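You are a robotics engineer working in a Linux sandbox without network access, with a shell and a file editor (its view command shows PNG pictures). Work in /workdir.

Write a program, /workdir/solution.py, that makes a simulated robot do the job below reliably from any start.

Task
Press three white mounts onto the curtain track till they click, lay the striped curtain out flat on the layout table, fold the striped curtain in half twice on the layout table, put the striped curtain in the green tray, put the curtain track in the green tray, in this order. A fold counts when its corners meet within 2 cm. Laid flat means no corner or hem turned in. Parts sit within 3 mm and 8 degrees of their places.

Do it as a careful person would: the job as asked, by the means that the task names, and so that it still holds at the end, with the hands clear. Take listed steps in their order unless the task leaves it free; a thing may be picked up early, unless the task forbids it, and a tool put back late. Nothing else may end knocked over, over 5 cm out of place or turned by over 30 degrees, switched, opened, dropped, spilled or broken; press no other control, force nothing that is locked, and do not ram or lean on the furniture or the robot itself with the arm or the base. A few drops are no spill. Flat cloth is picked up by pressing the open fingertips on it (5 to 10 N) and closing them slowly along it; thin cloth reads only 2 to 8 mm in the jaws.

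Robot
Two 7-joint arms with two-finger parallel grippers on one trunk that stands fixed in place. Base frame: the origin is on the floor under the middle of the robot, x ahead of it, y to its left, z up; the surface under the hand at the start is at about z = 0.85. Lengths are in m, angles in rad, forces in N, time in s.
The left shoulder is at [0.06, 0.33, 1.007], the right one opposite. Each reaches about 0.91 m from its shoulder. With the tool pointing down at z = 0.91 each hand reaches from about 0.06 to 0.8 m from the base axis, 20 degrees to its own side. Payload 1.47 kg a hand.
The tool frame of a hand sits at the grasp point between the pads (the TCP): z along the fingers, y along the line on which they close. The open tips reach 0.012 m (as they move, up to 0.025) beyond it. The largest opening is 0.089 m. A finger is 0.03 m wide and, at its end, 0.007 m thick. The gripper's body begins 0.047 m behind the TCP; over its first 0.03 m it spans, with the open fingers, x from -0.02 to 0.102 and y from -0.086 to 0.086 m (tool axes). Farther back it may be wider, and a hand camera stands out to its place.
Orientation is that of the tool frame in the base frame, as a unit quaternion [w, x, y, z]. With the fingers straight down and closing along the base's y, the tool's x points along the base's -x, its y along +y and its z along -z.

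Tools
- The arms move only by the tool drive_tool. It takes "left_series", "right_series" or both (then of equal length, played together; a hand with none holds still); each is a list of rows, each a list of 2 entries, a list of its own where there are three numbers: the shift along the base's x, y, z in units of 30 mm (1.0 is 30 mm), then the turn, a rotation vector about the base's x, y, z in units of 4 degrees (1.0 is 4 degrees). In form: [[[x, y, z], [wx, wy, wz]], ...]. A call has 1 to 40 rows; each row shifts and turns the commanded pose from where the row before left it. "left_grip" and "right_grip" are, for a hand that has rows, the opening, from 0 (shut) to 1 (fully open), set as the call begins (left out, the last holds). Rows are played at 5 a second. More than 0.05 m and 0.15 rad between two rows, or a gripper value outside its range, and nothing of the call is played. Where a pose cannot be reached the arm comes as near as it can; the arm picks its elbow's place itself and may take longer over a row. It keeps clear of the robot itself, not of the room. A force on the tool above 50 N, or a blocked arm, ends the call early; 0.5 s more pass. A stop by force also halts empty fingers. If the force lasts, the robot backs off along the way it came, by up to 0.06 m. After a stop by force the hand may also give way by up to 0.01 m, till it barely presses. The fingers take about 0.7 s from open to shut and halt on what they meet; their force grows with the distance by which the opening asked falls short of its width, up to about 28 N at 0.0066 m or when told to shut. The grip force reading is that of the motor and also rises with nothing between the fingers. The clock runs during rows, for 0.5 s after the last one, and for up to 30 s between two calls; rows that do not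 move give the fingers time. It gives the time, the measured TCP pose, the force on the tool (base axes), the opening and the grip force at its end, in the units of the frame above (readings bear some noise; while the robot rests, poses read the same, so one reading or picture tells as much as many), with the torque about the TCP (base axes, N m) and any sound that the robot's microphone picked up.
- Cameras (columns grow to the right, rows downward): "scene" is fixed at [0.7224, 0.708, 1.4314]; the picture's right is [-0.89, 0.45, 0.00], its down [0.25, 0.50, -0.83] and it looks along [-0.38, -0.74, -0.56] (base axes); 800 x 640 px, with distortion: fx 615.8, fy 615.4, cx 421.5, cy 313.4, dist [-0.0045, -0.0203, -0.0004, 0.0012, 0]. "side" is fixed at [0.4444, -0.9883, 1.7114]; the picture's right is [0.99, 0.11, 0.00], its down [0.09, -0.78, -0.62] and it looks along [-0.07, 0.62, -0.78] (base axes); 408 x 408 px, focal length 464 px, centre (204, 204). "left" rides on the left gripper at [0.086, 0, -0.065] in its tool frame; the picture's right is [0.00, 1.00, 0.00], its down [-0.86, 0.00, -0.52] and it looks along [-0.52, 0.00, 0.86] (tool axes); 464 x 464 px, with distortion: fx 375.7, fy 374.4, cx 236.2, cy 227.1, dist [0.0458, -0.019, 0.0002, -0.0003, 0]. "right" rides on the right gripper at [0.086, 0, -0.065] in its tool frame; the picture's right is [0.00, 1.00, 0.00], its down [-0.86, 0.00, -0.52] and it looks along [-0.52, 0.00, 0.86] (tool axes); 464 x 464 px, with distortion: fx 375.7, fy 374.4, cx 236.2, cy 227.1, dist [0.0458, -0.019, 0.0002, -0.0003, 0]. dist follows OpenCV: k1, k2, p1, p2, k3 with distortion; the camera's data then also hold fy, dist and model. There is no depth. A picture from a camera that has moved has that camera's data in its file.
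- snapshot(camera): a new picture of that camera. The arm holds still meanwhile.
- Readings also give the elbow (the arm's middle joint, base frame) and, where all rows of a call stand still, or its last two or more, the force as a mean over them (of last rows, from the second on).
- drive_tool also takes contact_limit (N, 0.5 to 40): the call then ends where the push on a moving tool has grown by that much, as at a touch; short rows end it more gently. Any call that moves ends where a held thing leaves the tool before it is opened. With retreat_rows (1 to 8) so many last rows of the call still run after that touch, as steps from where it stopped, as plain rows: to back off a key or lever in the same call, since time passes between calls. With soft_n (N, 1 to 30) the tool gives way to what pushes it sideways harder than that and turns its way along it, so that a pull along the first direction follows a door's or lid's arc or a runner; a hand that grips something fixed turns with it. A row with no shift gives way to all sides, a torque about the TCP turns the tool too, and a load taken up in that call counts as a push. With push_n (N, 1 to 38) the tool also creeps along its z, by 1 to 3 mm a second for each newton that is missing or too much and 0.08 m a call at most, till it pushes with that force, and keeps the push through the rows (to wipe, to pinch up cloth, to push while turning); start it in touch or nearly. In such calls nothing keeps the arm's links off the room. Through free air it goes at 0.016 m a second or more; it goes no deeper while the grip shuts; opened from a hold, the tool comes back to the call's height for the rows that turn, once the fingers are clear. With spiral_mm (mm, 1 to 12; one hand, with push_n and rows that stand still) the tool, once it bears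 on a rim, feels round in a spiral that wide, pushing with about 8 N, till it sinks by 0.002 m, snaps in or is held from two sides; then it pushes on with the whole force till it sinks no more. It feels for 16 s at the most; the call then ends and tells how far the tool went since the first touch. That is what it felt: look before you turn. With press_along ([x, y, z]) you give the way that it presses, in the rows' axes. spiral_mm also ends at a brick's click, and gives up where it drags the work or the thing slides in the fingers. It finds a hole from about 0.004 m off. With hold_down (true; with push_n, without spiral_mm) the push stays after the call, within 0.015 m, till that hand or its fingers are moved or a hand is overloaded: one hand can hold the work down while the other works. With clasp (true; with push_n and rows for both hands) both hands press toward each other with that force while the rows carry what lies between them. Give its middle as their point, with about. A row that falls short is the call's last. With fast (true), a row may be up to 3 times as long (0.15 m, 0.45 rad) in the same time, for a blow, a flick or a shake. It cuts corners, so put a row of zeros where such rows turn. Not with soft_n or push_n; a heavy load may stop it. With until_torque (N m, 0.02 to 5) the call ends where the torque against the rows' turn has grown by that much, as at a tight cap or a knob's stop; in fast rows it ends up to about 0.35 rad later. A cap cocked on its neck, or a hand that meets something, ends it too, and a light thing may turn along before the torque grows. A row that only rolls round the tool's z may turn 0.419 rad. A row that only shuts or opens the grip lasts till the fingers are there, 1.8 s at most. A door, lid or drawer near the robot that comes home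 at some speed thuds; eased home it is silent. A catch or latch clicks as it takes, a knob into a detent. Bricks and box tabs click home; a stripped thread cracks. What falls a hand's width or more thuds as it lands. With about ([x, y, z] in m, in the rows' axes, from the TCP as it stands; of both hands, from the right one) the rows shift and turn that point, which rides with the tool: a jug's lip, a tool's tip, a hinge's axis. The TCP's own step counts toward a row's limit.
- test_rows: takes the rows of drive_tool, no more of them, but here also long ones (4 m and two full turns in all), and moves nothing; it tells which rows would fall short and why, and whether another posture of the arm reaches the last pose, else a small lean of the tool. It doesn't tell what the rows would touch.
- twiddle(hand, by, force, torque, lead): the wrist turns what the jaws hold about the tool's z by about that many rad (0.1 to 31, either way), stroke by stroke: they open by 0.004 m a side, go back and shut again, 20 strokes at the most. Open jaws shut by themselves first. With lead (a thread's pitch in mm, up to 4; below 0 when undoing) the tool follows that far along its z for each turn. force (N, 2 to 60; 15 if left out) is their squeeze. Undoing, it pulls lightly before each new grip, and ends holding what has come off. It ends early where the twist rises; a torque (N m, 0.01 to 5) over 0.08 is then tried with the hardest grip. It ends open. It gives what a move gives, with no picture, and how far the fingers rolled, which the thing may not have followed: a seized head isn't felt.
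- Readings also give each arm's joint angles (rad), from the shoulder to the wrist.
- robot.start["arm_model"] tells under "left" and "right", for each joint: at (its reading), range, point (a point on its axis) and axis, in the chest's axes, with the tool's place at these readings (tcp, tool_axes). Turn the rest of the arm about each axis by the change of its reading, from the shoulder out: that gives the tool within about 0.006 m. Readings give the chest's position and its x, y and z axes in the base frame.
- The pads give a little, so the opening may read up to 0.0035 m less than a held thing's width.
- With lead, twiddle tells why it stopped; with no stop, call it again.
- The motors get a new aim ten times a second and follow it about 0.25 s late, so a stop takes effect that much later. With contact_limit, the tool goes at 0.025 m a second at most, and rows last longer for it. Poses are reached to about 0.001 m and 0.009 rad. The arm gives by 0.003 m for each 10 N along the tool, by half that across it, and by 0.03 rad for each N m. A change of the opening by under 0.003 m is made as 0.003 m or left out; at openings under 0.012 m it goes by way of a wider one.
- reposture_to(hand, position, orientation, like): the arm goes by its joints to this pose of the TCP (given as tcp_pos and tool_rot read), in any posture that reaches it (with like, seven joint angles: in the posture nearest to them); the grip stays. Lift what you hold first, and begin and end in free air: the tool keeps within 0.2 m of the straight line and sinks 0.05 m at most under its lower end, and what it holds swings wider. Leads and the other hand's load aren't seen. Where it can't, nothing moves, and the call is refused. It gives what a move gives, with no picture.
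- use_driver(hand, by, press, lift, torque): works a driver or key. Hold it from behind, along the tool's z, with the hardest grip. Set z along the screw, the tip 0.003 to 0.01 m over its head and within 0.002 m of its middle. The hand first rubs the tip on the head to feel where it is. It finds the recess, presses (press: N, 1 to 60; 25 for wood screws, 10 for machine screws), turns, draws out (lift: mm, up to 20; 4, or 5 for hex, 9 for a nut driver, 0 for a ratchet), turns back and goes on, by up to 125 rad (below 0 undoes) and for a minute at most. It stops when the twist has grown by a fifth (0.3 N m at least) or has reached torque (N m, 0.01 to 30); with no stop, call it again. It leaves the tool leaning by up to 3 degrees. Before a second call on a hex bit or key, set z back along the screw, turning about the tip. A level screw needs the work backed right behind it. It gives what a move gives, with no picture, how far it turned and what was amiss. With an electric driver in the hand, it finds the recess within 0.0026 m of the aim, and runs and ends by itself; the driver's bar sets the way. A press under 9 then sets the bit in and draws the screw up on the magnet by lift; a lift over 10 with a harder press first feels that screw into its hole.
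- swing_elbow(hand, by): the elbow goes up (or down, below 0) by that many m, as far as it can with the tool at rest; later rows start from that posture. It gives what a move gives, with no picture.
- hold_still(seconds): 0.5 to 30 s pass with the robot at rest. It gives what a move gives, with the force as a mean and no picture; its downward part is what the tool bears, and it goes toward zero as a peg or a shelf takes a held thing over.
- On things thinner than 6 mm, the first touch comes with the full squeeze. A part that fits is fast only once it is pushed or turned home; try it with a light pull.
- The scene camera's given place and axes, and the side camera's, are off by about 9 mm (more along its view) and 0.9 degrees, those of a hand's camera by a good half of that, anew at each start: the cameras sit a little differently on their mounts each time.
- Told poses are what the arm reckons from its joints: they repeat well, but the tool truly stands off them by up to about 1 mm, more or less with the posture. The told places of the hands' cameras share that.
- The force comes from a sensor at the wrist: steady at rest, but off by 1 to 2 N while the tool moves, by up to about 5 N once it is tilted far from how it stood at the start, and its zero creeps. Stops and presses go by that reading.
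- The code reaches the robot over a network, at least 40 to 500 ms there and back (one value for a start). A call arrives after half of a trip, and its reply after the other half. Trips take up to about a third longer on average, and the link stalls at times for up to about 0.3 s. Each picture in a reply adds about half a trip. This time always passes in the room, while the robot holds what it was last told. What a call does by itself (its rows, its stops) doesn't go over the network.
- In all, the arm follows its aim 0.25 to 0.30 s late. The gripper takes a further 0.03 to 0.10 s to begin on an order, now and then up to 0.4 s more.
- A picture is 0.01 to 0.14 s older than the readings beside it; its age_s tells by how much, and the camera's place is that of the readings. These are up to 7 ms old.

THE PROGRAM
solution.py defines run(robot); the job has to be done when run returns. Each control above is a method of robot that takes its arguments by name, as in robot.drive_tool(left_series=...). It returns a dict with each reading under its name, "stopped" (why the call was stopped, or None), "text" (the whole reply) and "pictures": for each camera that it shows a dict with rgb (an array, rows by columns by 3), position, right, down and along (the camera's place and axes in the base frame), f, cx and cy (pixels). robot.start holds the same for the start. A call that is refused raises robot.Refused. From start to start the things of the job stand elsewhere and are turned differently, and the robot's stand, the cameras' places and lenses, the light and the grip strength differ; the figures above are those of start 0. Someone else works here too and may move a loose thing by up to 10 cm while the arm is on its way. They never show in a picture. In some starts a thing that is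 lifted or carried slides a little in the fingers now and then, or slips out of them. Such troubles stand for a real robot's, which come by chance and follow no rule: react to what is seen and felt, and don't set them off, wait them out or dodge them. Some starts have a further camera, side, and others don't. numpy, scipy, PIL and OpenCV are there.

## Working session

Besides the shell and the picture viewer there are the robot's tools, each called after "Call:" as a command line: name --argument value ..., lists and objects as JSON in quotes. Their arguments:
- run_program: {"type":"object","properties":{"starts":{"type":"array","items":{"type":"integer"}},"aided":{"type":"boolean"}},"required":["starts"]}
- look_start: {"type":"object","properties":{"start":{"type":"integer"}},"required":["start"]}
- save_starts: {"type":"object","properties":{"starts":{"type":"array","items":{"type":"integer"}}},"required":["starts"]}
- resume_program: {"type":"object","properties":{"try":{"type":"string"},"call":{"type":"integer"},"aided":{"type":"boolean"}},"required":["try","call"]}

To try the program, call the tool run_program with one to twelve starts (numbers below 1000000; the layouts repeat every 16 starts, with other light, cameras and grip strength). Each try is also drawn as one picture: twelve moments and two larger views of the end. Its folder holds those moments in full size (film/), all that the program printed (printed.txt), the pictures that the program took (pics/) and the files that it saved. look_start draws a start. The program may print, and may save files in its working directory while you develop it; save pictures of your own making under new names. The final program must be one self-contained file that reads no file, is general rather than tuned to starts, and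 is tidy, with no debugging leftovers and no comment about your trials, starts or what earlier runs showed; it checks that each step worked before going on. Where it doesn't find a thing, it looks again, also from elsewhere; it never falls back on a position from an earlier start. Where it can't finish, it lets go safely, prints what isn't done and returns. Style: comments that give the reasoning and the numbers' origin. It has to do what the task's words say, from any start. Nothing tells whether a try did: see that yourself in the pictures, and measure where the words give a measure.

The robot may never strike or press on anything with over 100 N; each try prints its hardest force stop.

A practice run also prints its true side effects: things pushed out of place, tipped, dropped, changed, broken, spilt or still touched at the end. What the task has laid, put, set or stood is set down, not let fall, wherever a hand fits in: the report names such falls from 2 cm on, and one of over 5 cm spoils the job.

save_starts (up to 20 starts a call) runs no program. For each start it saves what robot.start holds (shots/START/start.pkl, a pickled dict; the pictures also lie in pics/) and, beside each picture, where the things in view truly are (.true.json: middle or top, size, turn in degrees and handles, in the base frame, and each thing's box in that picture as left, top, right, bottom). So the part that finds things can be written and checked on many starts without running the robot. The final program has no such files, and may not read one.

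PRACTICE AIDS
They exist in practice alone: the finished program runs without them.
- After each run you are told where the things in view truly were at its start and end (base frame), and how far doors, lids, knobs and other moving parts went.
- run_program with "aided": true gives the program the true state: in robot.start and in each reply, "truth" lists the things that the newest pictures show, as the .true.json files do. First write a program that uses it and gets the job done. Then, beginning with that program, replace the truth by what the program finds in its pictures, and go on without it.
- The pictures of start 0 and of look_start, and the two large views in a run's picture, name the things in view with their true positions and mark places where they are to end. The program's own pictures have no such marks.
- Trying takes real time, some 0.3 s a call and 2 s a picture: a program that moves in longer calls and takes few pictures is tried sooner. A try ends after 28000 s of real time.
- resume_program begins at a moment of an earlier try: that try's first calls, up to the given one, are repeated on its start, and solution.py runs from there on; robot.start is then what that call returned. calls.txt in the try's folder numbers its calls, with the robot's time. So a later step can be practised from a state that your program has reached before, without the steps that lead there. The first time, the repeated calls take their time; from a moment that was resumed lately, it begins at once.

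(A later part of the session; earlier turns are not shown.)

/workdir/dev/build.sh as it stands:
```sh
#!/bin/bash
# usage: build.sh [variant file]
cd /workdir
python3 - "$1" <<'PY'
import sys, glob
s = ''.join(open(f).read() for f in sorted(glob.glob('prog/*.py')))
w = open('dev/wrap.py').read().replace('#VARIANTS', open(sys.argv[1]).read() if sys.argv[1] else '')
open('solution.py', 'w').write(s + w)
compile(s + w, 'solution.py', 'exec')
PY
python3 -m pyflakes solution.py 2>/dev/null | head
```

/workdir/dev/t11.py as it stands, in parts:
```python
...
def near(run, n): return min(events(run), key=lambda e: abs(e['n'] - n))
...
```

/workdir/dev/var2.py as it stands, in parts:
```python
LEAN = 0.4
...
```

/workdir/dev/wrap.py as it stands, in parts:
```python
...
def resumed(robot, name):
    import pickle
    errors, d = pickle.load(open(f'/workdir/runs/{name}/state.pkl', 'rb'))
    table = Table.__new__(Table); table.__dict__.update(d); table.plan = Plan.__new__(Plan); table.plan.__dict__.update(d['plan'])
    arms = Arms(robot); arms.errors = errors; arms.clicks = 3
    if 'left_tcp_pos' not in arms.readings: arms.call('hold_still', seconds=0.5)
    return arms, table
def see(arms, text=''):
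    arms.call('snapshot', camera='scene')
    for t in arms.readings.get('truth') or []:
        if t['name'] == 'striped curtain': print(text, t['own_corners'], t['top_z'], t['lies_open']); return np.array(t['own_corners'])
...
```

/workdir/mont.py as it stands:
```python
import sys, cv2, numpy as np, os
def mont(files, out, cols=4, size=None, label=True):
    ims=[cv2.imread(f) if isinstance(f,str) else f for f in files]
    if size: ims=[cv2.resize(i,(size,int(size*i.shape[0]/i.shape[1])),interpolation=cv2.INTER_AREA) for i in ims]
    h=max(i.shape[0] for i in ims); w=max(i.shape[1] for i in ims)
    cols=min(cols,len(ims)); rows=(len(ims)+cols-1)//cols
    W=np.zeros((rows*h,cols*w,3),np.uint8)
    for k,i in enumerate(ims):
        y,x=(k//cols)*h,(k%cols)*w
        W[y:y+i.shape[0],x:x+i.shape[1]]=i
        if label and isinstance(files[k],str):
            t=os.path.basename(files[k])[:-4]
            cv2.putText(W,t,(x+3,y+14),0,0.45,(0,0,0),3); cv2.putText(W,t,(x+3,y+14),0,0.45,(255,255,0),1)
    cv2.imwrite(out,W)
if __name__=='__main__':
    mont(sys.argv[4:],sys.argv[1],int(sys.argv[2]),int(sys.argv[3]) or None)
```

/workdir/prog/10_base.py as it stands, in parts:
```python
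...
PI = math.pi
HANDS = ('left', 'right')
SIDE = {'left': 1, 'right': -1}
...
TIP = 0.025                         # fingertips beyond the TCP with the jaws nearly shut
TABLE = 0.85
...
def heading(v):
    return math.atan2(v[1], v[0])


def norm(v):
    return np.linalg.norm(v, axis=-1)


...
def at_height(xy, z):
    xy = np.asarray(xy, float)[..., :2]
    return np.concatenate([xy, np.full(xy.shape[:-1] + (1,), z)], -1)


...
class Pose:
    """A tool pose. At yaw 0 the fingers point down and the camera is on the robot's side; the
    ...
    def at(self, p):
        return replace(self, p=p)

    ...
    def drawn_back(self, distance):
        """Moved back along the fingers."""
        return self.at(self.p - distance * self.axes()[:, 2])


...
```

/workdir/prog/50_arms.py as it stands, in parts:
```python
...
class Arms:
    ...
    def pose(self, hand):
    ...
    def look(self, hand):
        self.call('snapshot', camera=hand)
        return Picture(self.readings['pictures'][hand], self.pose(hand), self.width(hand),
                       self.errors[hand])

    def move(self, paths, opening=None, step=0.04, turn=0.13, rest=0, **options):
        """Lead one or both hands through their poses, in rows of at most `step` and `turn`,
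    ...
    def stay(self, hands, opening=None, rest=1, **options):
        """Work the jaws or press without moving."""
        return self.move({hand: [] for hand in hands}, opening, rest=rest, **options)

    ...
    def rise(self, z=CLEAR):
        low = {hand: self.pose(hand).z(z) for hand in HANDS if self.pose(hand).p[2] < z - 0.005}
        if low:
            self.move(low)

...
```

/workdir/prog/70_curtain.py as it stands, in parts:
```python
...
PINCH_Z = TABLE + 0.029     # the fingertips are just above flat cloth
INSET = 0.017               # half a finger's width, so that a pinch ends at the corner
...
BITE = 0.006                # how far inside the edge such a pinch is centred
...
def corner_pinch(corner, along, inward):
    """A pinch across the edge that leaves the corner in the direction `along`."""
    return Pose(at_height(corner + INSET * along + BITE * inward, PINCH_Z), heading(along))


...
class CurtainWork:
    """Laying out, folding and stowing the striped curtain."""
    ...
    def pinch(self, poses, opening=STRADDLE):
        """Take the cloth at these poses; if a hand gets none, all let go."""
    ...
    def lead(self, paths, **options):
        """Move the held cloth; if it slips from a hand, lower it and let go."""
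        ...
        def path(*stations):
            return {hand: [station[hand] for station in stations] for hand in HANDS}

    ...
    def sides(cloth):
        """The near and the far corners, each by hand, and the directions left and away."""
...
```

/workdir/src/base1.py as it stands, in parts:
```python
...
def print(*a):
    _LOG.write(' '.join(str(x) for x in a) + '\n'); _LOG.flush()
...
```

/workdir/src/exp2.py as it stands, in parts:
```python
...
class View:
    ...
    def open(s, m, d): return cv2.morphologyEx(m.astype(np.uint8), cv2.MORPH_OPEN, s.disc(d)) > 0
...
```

Call:
resume_program --try "007_start10" --call 212 --aided true

```text
start 10: the program ran to its end; ended at 376 s after 35 calls; force stops 0; side effects: none; picture: runs/013_start10/film.png
truly, at the start (base frame, m): curtain track middle [0.658, -0.145, 0.86], turned -166.0 degrees; track mount middle [0.698, 0.057, 0.861], turned -150.0 degrees; track mount middle [0.616, 0.248, 0.861], turned 143.0 degrees; track mount middle [0.574, -0.012, 0.861], turned -86.0 degrees; striped curtain middle [0.457, 0.256, 0.868], its own corners [[0.441, 0.374, 0.851], [0.349, 0.249, 0.851], [0.572, 0.192, 0.851], [0.522, 0.348, 0.851]], 26% lying open; layout table top [0.54, -0.1, 0.85], turned -90.0 degrees; green tray top [0.485, -0.48, 0.854], turned -90.0 degrees
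truly, at the end (base frame, m): curtain track middle [0.74, -0.405, 0.86], turned -90.0 degrees; track mount middle [0.739, -0.29, 0.873], turned -120.0 degrees; track mount middle [0.74, -0.52, 0.873], turned 159.0 degrees; track mount middle [0.74, -0.405, 0.873], turned 64.0 degrees; striped curtain middle [0.428, -0.011, 0.853], its own corners [[0.384, 0.188, 0.875], [0.415, -0.198, 0.862], [0.369, -0.22, 0.851], [0.351, 0.188, 0.857]], 44% lying open; layout table top [0.54, -0.1, 0.85], turned -90.0 degrees; green tray top [0.485, -0.48, 0.854], turned -90.0 degrees; kit tray middle [0.485, -0.48, 0.867], turned -90.0 degrees
pinched [[0.656, 0.2, 0.865], [0.651, -0.182, 0.866], [0.351, -0.216, 0.851], [0.349, 0.193, 0.861]] 0.866 0.94
top [[0.506, 0.198, 0.998], [0.505, -0.189, 0.998], [0.351, -0.214, 0.852], [0.352, 0.193, 0.861]] 0.998 0.54
taut [[0.507, 0.203, 1.0], [0.504, -0.194, 1.001], [0.351, -0.214, 0.852], [0.352, 0.193, 0.861]] 1.001 0.52
spread 0.00574958692162908
held taut [[0.368, 0.203, 0.881], [0.366, -0.197, 0.881], [0.347, -0.213, 0.851], [0.352, 0.193, 0.86]] 0.881 0.45
held [[0.367, 0.2, 0.879], [0.364, -0.196, 0.878], [0.346, -0.214, 0.851], [0.352, 0.193, 0.86]] 0.879 0.46
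opened [[0.369, 0.194, 0.882], [0.362, -0.196, 0.877], [0.344, -0.214, 0.851], [0.347, 0.192, 0.859]] 0.882 0.46
off [[0.341, 0.191, 0.871], [0.389, -0.197, 0.864], [0.344, -0.214, 0.851], [0.347, 0.193, 0.859]] 0.875 0.46
folded [[0.378, 0.193, 0.877], [0.389, -0.197, 0.863], [0.344, -0.214, 0.851], [0.345, 0.195, 0.857]] 0.877 0.46
, in run
    try: _run(PROXY)
         ~~~~^^^^^^^
  File "solution.py", line 1466, in run
    fold(W, 1); turn(W); fold(W, 2); W.look()
                ~~~~^^^
  File "solution.py", line 1448, in turn
    if not W.pinch(poses): raise GiveUp
                           ^^^^^^^^^^^^
<run_path>.GiveUp
```

```bash
cd /workdir/dev && python3 ls.py 013_start10 0 40 -c -a -j | grep -v "T curtain\|snaps" | cut -c1-170 | grep -A1 "repos\|touch\|^ \[\(1\|7\|9\|13\|32\|33\) " | grep -v "^--"; cat > z.py <<'EOF'
import sys, glob, cv2
sys.path.insert(0,'/workdir')
from mont import mont
fs = sorted(glob.glob(f'/workdir/runs/{sys.argv[1]}/pics/*scene.png')); ims = []
for a in sys.argv[2:]:
    i, x, y = map(int, a.split(','))
    im=cv2.imread(fs[i])[y-110:y+110,x-130:x+130]; ims.append(cv2.resize(im,None,fx=1.5,fy=1.5,interpolation=cv2.INTER_CUBIC))
mont(ims,'/workdir/view/m.png',4)
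EOF
python3 z.py 013_start10 -8,300,330 -7,330,220 -6,330,220 -5,470,300 -4,470,300 -3,470,300 -2,470,300 -1,470,300
```

```text
 [1 drive l2 r2 {fast: True g: 1.0 g: 1.0} t=333]
1  J l [2.6 -.3 -1.2 1.2 -.8 1.9 1.1] e[.13 .32 1.3] r [-2.4 .9 2.5 2.2 -.5 1.7 .2] e[-.07 -.49 1.22]
 [2 repos {hand: left} t=336]
2  J l [.9 -.1 .1 1.2 -.5 1.7 .9] e[.07 .3 1.3] r [-2.4 .9 2.5 2.2 -.5 1.7 .2] e[-.07 -.49 1.22]
 [3 repos {hand: right} t=340]
3  J l [.9 -.1 .1 1.2 -.5 1.7 .9] e[.07 .3 1.3] r [-.4 -.6 -.0 2.2 -.0 1.5 -.4] e[-.06 -.28 1.28]
 [7 drive l3 r3 {} t=345] | l [.6524 .184 .88] F[.2 .3 .1] w.0396 gf.0 | r [.6513 -.1882 .8795] F[-.2 -.1 .3] w.04 gf.2
7  J l [.4 .6 -.3 1.5 .2 1.1 1.7] e[.25 .26 1.23] r [-.1 .6 .4 1.5 -.3 1.1 2.0] e[.26 -.33 1.23]
 [9 drive l1 r1 {push_n: 7 g: .0 g: .0} t=347] | l [.6535 .1837 .8763] F[-.2 .2 6.2] w.0064 gf28.3 | r [.6516 -.1869 .8764] F[-2.0 -.5 7.3] w.002 gf27.8
9  J l [.4 .6 -.3 1.5 .2 1.1 1.7] e[.25 .26 1.23] r [-.1 .6 .4 1.5 -.3 1.1 2.0] e[.26 -.33 1.22]
 [13 drive l1 r1 {contact_limit: 5} t=352] STOP r touch | l [.5027 .1889 1.009] F[.1 -2.8 -.2] w.002 gf27.7 | r [.5003 -.1981 1.0103] F[.2 2.4 -.4] w.002 gf28.0
13  J l [.6 -.3 -.2 2.4 -.3 .7 2.1] e[.03 .36 1.3] r [-.1 -.4 .4 2.4 .1 .7 1.8] e[.01 -.3 1.3]
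 [32 drive l2 r2 {push_n: 7} t=372] | l [.4907 .1836 .8759] F[-.8 .7 6.3] w.0404 gf1.2 | r [.4901 -.1978 .876] F[-.9 -1.1 5.3] w.0404 gf.7
32  J l [.7 .1 -.3 2.2 .0 .8 1.9] e[.13 .3 1.3] r [.7 .1 -.4 2.2 .0 .8 -1.3] e[.12 -.3 1.3]
 [33 drive l1 r1 {push_n: 7 g: .0 g: .0} t=373] | l [.491 .1833 .8762] F[-.7 .2 6.9] w.0 gf2.0 | r [.4916 -.1967 .8773] F[1.0 -.1 6.0] w.0023 gf27.2
33  J l [.7 .1 -.3 2.2 .0 .8 1.9] e[.13 .3 1.3] r [.7 .1 -.4 2.2 .0 .8 -1.3] e[.12 -.3 1.3]
```

View /workdir/view/m.png

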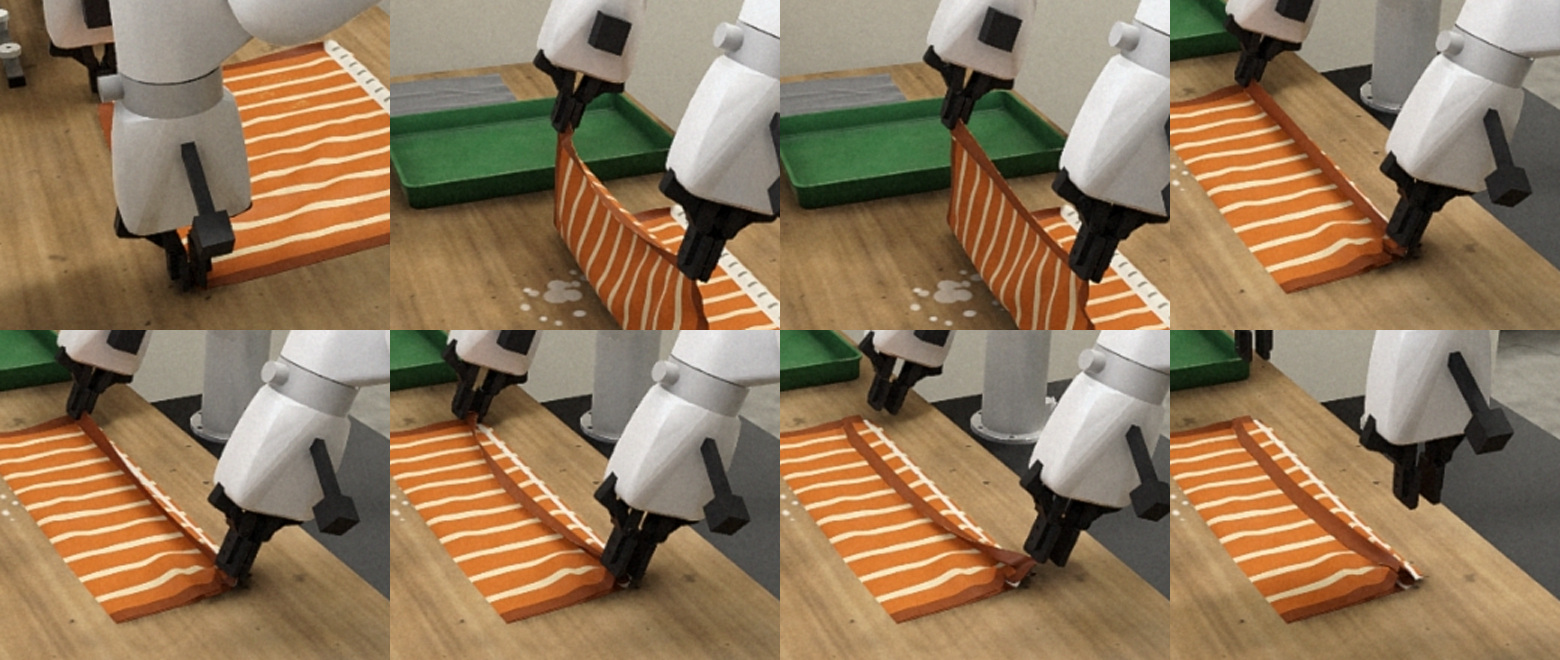

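```bash
cd /workdir/dev && python3 - <<'EOF'
s = open('wrap.py').read()
s = s.replace("def see(", '''def counter():
    n = int(open('/workdir/dev/counter').read()); open('/workdir/dev/counter', 'w').write(str(n + 1)); return n
def see(''')
open('wrap.py', 'w').write(s)
EOF
echo 0 > counter; cat > var3.py <<'EOF'
def tipped(pose, tip, lean):
    return Pose(tip, pose.yaw, lean).drawn_back(TIP)
def fold(W, layers, V, opening=0.04, bite=0.006, shift=0.014, strip=0.026):
    arms = W.arms; LEAN = 0.6
    cloth = W.look(); near, far, left, away = W.sides(cloth)
    poses = {hand: corner_pinch(far[hand] - (bite - BITE) * away, -SIDE[hand] * left, -away) for hand in HANDS}
    if not W.pinch(poses, opening): raise GiveUp
    paths = {}
    for hand in HANDS:
        start = arms.pose(hand)
        goal = at_height(near[hand] - SIDE[hand] * INSET * left + (shift + strip) * away, TABLE + 0.011 + 0.003 * layers)
        tip = start.drawn_back(-TIP).p
        paths[hand] = [tipped(start, tip + (goal - tip) * (1 - math.cos(t)) / 2 + [0, 0, norm(far[hand] - near[hand]) * 0.4 * math.sin(t)], LEAN * min(t / (0.4 * PI), 1) * away) for t in np.linspace(0, PI, 11)[1:]]
    k = 3 if V == 0 else 4
    W.lead({h: paths[h][:k + 1] for h in HANDS})
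    out = lambda h, p, d: p.at(p.p + at_height(SIDE[h] * d * left, 0))
    gap = norm(paths['left'][k].p - paths['right'][k].p)
    arms.move({h: out(h, paths[h][k], 0.025) for h in HANDS}, contact_limit=6)
    d = (norm(arms.pose('left').p - arms.pose('right').p) - gap) / 2; print('spread', d)
    if V in (0, 2):
        arms.move({h: out(h, paths[h][k], -0.012) for h in HANDS}, step=0.01, rest=2); see(arms, 'slack')
        W.lead({h: [out(h, p, -0.012 * (1 - i / (8 - k))) for i, p in enumerate(paths[h][k + 1:])] for h in HANDS}); see(arms, 'held')
    else:
        W.lead({h: [out(h, p, d) for p in paths[h][k + 1:]] for h in HANDS}); see(arms, 'held')
    arms.stay(HANDS, 0.015); see(arms, 'opened')
    arms.move({h: arms.pose(h).at(arms.pose(h).p + at_height(-0.04 * away, 0.002)) for h in HANDS}, step=0.008); arms.rise(); see(arms, 'off')
def run(robot):
    arms, table = resumed(robot, '007_start10'); W = CurtainWork(arms, table); W.near = np.array([0.5, 0])
    fold(W, 1, counter())
EOF
./build.sh dev/var3.py
```

```text
(no output)
```

Call:
resume_program --try "007_start10" --call 212 --aided true

```text
start 10: the program ran to its end; ended at 361 s after 20 calls; force stops 0; side effects: none; picture: runs/014_start10/film.png
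truly, at the start (base frame, m): curtain track middle [0.658, -0.145, 0.86], turned -166.0 degrees; track mount middle [0.698, 0.057, 0.861], turned -150.0 degrees; track mount middle [0.616, 0.248, 0.861], turned 143.0 degrees; track mount middle [0.574, -0.012, 0.861], turned -86.0 degrees; striped curtain middle [0.457, 0.256, 0.868], its own corners [[0.441, 0.374, 0.851], [0.349, 0.249, 0.851], [0.572, 0.192, 0.851], [0.522, 0.348, 0.851]], 26% lying open; layout table top [0.54, -0.1, 0.85], turned -90.0 degrees; green tray top [0.485, -0.48, 0.854], turned -90.0 degrees
truly, at the end (base frame, m): curtain track middle [0.74, -0.405, 0.86], turned -90.0 degrees; track mount middle [0.739, -0.29, 0.873], turned -120.0 degrees; track mount middle [0.74, -0.52, 0.873], turned 159.0 degrees; track mount middle [0.74, -0.405, 0.873], turned 64.0 degrees; striped curtain middle [0.418, -0.005, 0.852], its own corners [[0.364, 0.19, 0.883], [0.39, -0.193, 0.871], [0.346, -0.213, 0.851], [0.352, 0.197, 0.858]], 46% lying open; layout table top [0.54, -0.1, 0.85], turned -90.0 degrees; green tray top [0.485, -0.48, 0.854], turned -90.0 degrees; kit tray middle [0.485, -0.48, 0.867], turned -90.0 degrees
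spread 0.0070523873713915775
slack [[0.547, 0.185, 0.994], [0.545, -0.175, 0.992], [0.352, -0.213, 0.852], [0.352, 0.194, 0.861]] 0.994 0.64
held [[0.362, 0.196, 0.878], [0.359, -0.192, 0.878], [0.347, -0.213, 0.851], [0.353, 0.195, 0.859]] 0.879 0.46
opened [[0.366, 0.187, 0.882], [0.358, -0.186, 0.871], [0.346, -0.213, 0.851], [0.355, 0.199, 0.852]] 0.882 0.46
off [[0.364, 0.19, 0.883], [0.39, -0.193, 0.871], [0.346, -0.213, 0.851], [0.352, 0.197, 0.858]] 0.883 0.46
```

Call:
resume_program --try "007_start10" --call 212 --aided true

```text
start 10: the program ran to its end; ended at 360 s after 18 calls; force stops 0; side effects: none; picture: runs/015_start10/film.png
truly, at the start (base frame, m): curtain track middle [0.658, -0.145, 0.86], turned -166.0 degrees; track mount middle [0.698, 0.057, 0.861], turned -150.0 degrees; track mount middle [0.616, 0.248, 0.861], turned 143.0 degrees; track mount middle [0.574, -0.012, 0.861], turned -86.0 degrees; striped curtain middle [0.457, 0.256, 0.868], its own corners [[0.441, 0.374, 0.851], [0.349, 0.249, 0.851], [0.572, 0.192, 0.851], [0.522, 0.348, 0.851]], 26% lying open; layout table top [0.54, -0.1, 0.85], turned -90.0 degrees; green tray top [0.485, -0.48, 0.854], turned -90.0 degrees
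truly, at the end (base frame, m): curtain track middle [0.74, -0.405, 0.86], turned -90.0 degrees; track mount middle [0.739, -0.29, 0.873], turned -120.0 degrees; track mount middle [0.74, -0.52, 0.873], turned 159.0 degrees; track mount middle [0.74, -0.405, 0.873], turned 64.0 degrees; striped curtain middle [0.416, -0.007, 0.852], its own corners [[0.386, 0.193, 0.878], [0.394, -0.199, 0.861], [0.348, -0.217, 0.851], [0.343, 0.195, 0.857]], 44% lying open; layout table top [0.54, -0.1, 0.85], turned -90.0 degrees; green tray top [0.485, -0.48, 0.854], turned -90.0 degrees; kit tray middle [0.485, -0.48, 0.867], turned -90.0 degrees
spread 0.004700510932840796
held [[0.363, 0.204, 0.878], [0.36, -0.195, 0.879], [0.353, -0.216, 0.851], [0.346, 0.195, 0.858]] 0.879 0.44
opened [[0.369, 0.197, 0.879], [0.36, -0.195, 0.88], [0.348, -0.216, 0.851], [0.344, 0.195, 0.857]] 0.88 0.44
off [[0.386, 0.193, 0.878], [0.394, -0.199, 0.861], [0.348, -0.217, 0.851], [0.343, 0.195, 0.857]] 0.878 0.44
```

```bash
cd /workdir/dev && cat > z.py <<'EOF'
import sys, glob, cv2
sys.path.insert(0,'/workdir')
from mont import mont
ims = []
for a in sys.argv[1:]:
    if '_' in a: fs = sorted(glob.glob(f'/workdir/runs/{a}/pics/*scene.png')); continue
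    i, x, y = map(int, a.split(','))
    im=cv2.imread(fs[i])[y-110:y+110,x-130:x+130]; ims.append(cv2.resize(im,None,fx=1.5,fy=1.5,interpolation=cv2.INTER_CUBIC))
mont(ims,'/workdir/view/m.png',4)
EOF
python3 z.py 014_start10 -4,330,230 -3,470,300 -2,470,300 -1,470,300 015_start10 -3,470,300 -2,470,300 -1,470,300 010_start10 -7,470,300 -6,470,300 -5,470,300 -4,470,300 -1,470,300
```

```text
(no output)
```

View /workdir/view/m.png

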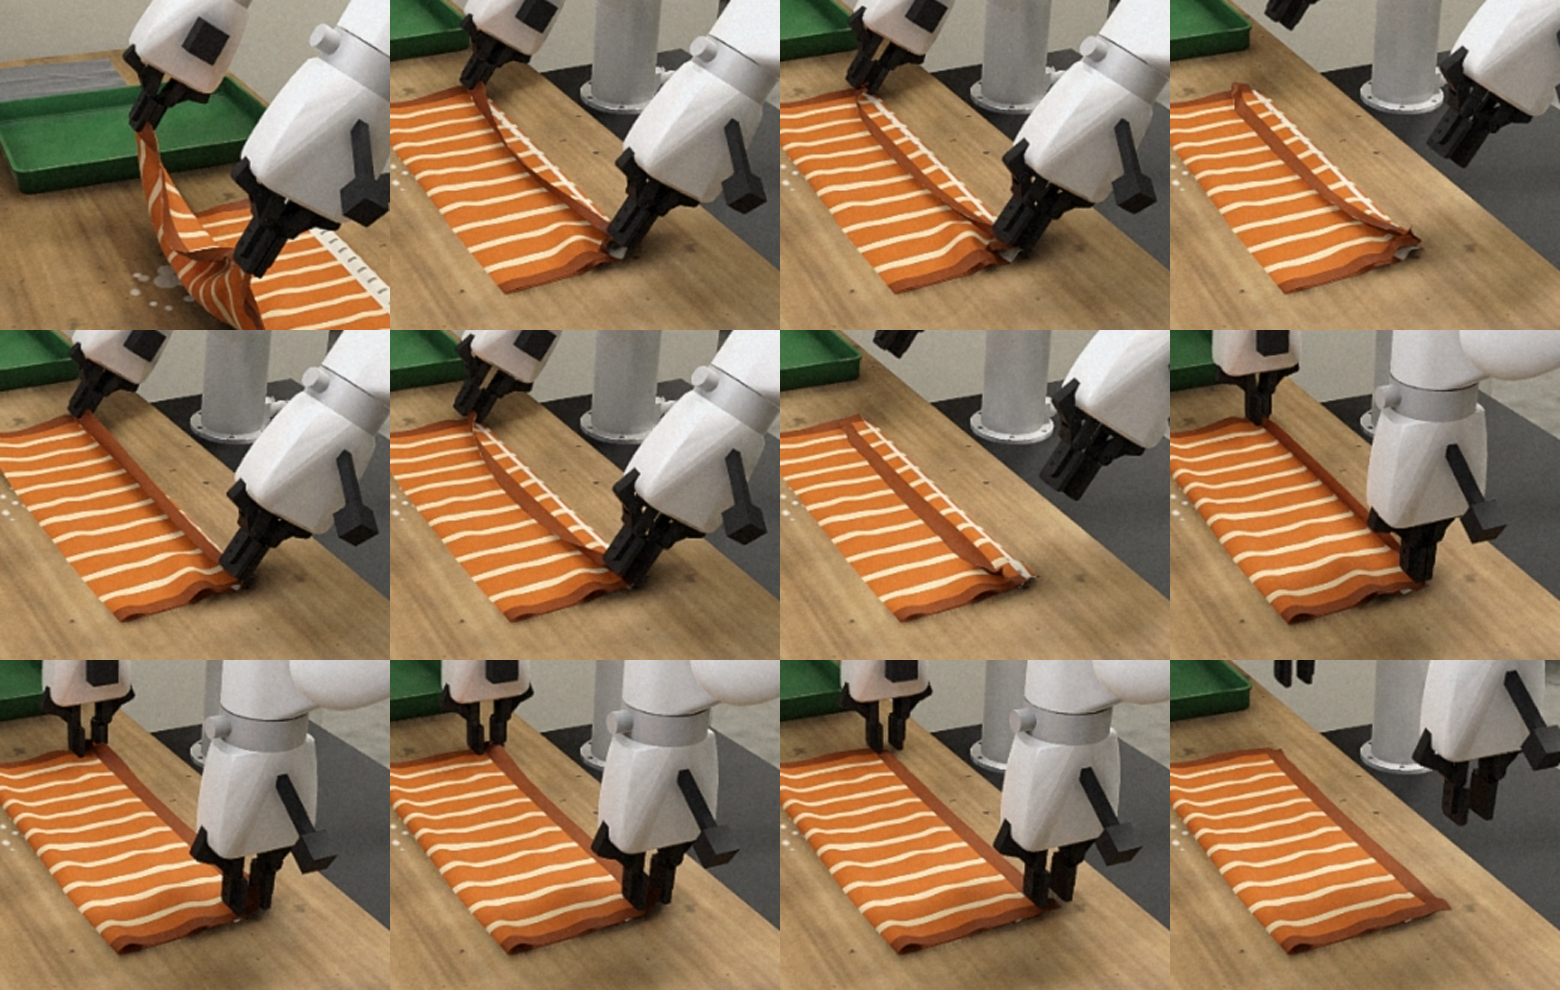

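```bash
cd /workdir/dev && echo 0 > counter; cat > var3.py <<'EOF'
def fold(W, layers, V, opening=0.04, bite=0.006, shift=0.014, strip=0.026):
    arms = W.arms
    cloth = W.look(); near, far, left, away = W.sides(cloth)
    if V == 0:
        poses = {hand: corner_pinch(far[hand], -SIDE[hand] * left, -away) for hand in HANDS}
    else:
        inw = {h: (-SIDE[h] * left - away) / 2 ** 0.5 for h in HANDS}
        poses = {h: Pose(at_height(far[h] + 0.014 * inw[h], PINCH_Z), heading(-SIDE[h] * left + away)) for h in HANDS}
    if not W.pinch(poses, opening): raise GiveUp
    see(arms, 'pinched')
    paths = {}
    for hand in HANDS:
        start = arms.pose(hand); tip = start.drawn_back(-TIP).p
        if V == 0: goal = at_height(near[hand] - SIDE[hand] * (INSET + 0.005) * left + (shift + strip) * away, TABLE + 0.012 + 0.003 * layers)
        else: goal = at_height(near[hand] - SIDE[hand] * 0.017 * left + (0.01 + 0.02) * away, TABLE + 0.006 + 0.003 * layers)
        paths[hand] = [Pose(tip + (goal - tip) * (1 - math.cos(t)) / 2 + [0, 0, norm(far[hand] - near[hand]) * 0.4 * math.sin(t)],
                            start.yaw + (V == 1) * -SIDE[hand] * t / 2, (V == 0) * min(t / (0.3 * PI), 1) * (0.2 * away - 0.45 * SIDE[hand] * left)).drawn_back(TIP) for t in np.linspace(0, PI, 11)[1:]]
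    k = 4
    W.lead({h: paths[h][:k + 1] for h in HANDS})
    out = lambda h, p, d: p.at(p.p + at_height(SIDE[h] * d * left, 0))
    gap = norm(paths['left'][k].p - paths['right'][k].p)
    arms.move({h: out(h, paths[h][k], 0.025) for h in HANDS}, contact_limit=3)
    d = (norm(arms.pose('left').p - arms.pose('right').p) - gap) / 2; print('spread', d); see(arms, 'taut')
    W.lead({h: [out(h, p, d - 0.002) for p in paths[h][k + 1:]] for h in HANDS}); see(arms, 'held')
    arms.stay(HANDS, 0.02); see(arms, 'opened')
    way = {h: -away if V == 0 else (SIDE[h] * left - away) / 2 ** 0.5 for h in HANDS}
    arms.move({h: arms.pose(h).at(arms.pose(h).p + at_height(0.04 * way[h], 0.0)) for h in HANDS}, step=0.008); arms.rise(); see(arms, 'off')
def run(robot):
    arms, table = resumed(robot, '007_start10'); W = CurtainWork(arms, table); W.near = np.array([0.5, 0])
    fold(W, 1, counter())
EOF
./build.sh dev/var3.py
```

```text
(no output)
```

Call:
resume_program --try "007_start10" --call 212 --aided true

```text
start 10: the program ran to its end; ended at 359 s after 20 calls; force stops 0; side effects: none; picture: runs/016_start10/film.png
truly, at the start (base frame, m): curtain track middle [0.658, -0.145, 0.86], turned -166.0 degrees; track mount middle [0.698, 0.057, 0.861], turned -150.0 degrees; track mount middle [0.616, 0.248, 0.861], turned 143.0 degrees; track mount middle [0.574, -0.012, 0.861], turned -86.0 degrees; striped curtain middle [0.457, 0.256, 0.868], its own corners [[0.441, 0.374, 0.851], [0.349, 0.249, 0.851], [0.572, 0.192, 0.851], [0.522, 0.348, 0.851]], 26% lying open; layout table top [0.54, -0.1, 0.85], turned -90.0 degrees; green tray top [0.485, -0.48, 0.854], turned -90.0 degrees
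truly, at the end (base frame, m): curtain track middle [0.74, -0.405, 0.86], turned -90.0 degrees; track mount middle [0.739, -0.29, 0.873], turned -120.0 degrees; track mount middle [0.74, -0.52, 0.873], turned 159.0 degrees; track mount middle [0.74, -0.405, 0.873], turned 64.0 degrees; striped curtain middle [0.417, -0.006, 0.853], its own corners [[0.363, 0.194, 0.884], [0.374, -0.177, 0.873], [0.347, -0.214, 0.851], [0.347, 0.194, 0.859]], 45% lying open; layout table top [0.54, -0.1, 0.85], turned -90.0 degrees; green tray top [0.485, -0.48, 0.854], turned -90.0 degrees; kit tray middle [0.485, -0.48, 0.867], turned -90.0 degrees
pinched [[0.656, 0.2, 0.865], [0.652, -0.183, 0.866], [0.352, -0.216, 0.851], [0.35, 0.192, 0.861]] 0.866 0.94
spread 0.005198660643345648
taut [[0.509, 0.204, 0.996], [0.506, -0.199, 1.0], [0.356, -0.215, 0.852], [0.352, 0.193, 0.861]] 1.005 0.53
held [[0.369, 0.201, 0.875], [0.366, -0.199, 0.879], [0.347, -0.214, 0.851], [0.352, 0.193, 0.86]] 0.885 0.45
opened [[0.374, 0.196, 0.883], [0.376, -0.176, 0.874], [0.348, -0.214, 0.851], [0.345, 0.192, 0.856]] 0.883 0.45
off [[0.363, 0.194, 0.884], [0.374, -0.177, 0.873], [0.347, -0.214, 0.851], [0.347, 0.194, 0.859]] 0.884 0.45
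```

Call:
resume_program --try "007_start10" --call 212 --aided true

```text
start 10: the program ran to its end; ended at 360 s after 20 calls; force stops 0; side effects: none; picture: runs/017_start10/film.png
truly, at the start (base frame, m): curtain track middle [0.658, -0.145, 0.86], turned -166.0 degrees; track mount middle [0.698, 0.057, 0.861], turned -150.0 degrees; track mount middle [0.616, 0.248, 0.861], turned 143.0 degrees; track mount middle [0.574, -0.012, 0.861], turned -86.0 degrees; striped curtain middle [0.457, 0.256, 0.868], its own corners [[0.441, 0.374, 0.851], [0.349, 0.249, 0.851], [0.572, 0.192, 0.851], [0.522, 0.348, 0.851]], 26% lying open; layout table top [0.54, -0.1, 0.85], turned -90.0 degrees; green tray top [0.485, -0.48, 0.854], turned -90.0 degrees
truly, at the end (base frame, m): curtain track middle [0.74, -0.405, 0.86], turned -90.0 degrees; track mount middle [0.739, -0.29, 0.873], turned -120.0 degrees; track mount middle [0.74, -0.52, 0.873], turned 159.0 degrees; track mount middle [0.74, -0.405, 0.873], turned 64.0 degrees; striped curtain middle [0.416, -0.002, 0.852], its own corners [[0.333, 0.198, 0.852], [0.328, -0.195, 0.854], [0.342, -0.205, 0.851], [0.354, 0.201, 0.854]], 52% lying open; layout table top [0.54, -0.1, 0.85], turned -90.0 degrees; green tray top [0.485, -0.48, 0.854], turned -90.0 degrees; kit tray middle [0.485, -0.48, 0.867], turned -90.0 degrees
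pinched [[0.651, 0.187, 0.857], [0.654, -0.185, 0.861], [0.347, -0.208, 0.852], [0.348, 0.198, 0.861]] 0.864 0.94
spread 0.00395801774086893
taut [[0.504, 0.186, 0.988], [0.503, -0.188, 0.993], [0.35, -0.207, 0.852], [0.356, 0.196, 0.861]] 0.994 0.51
held [[0.359, 0.182, 0.866], [0.351, -0.19, 0.868], [0.343, -0.206, 0.851], [0.358, 0.204, 0.852]] 0.87 0.49
opened [[0.351, 0.184, 0.877], [0.344, -0.191, 0.863], [0.343, -0.206, 0.851], [0.355, 0.201, 0.856]] 0.877 0.51
off [[0.333, 0.198, 0.852], [0.328, -0.195, 0.854], [0.342, -0.205, 0.851], [0.354, 0.201, 0.854]] 0.86 0.52
```

```bash
cd /workdir/dev && python3 z.py 016_start10 -4,330,230 -3,470,300 -2,470,300 -1,470,300 017_start10 -4,330,230 -3,470,300 -2,470,300 -1,470,300
```

```text
(no output)
```

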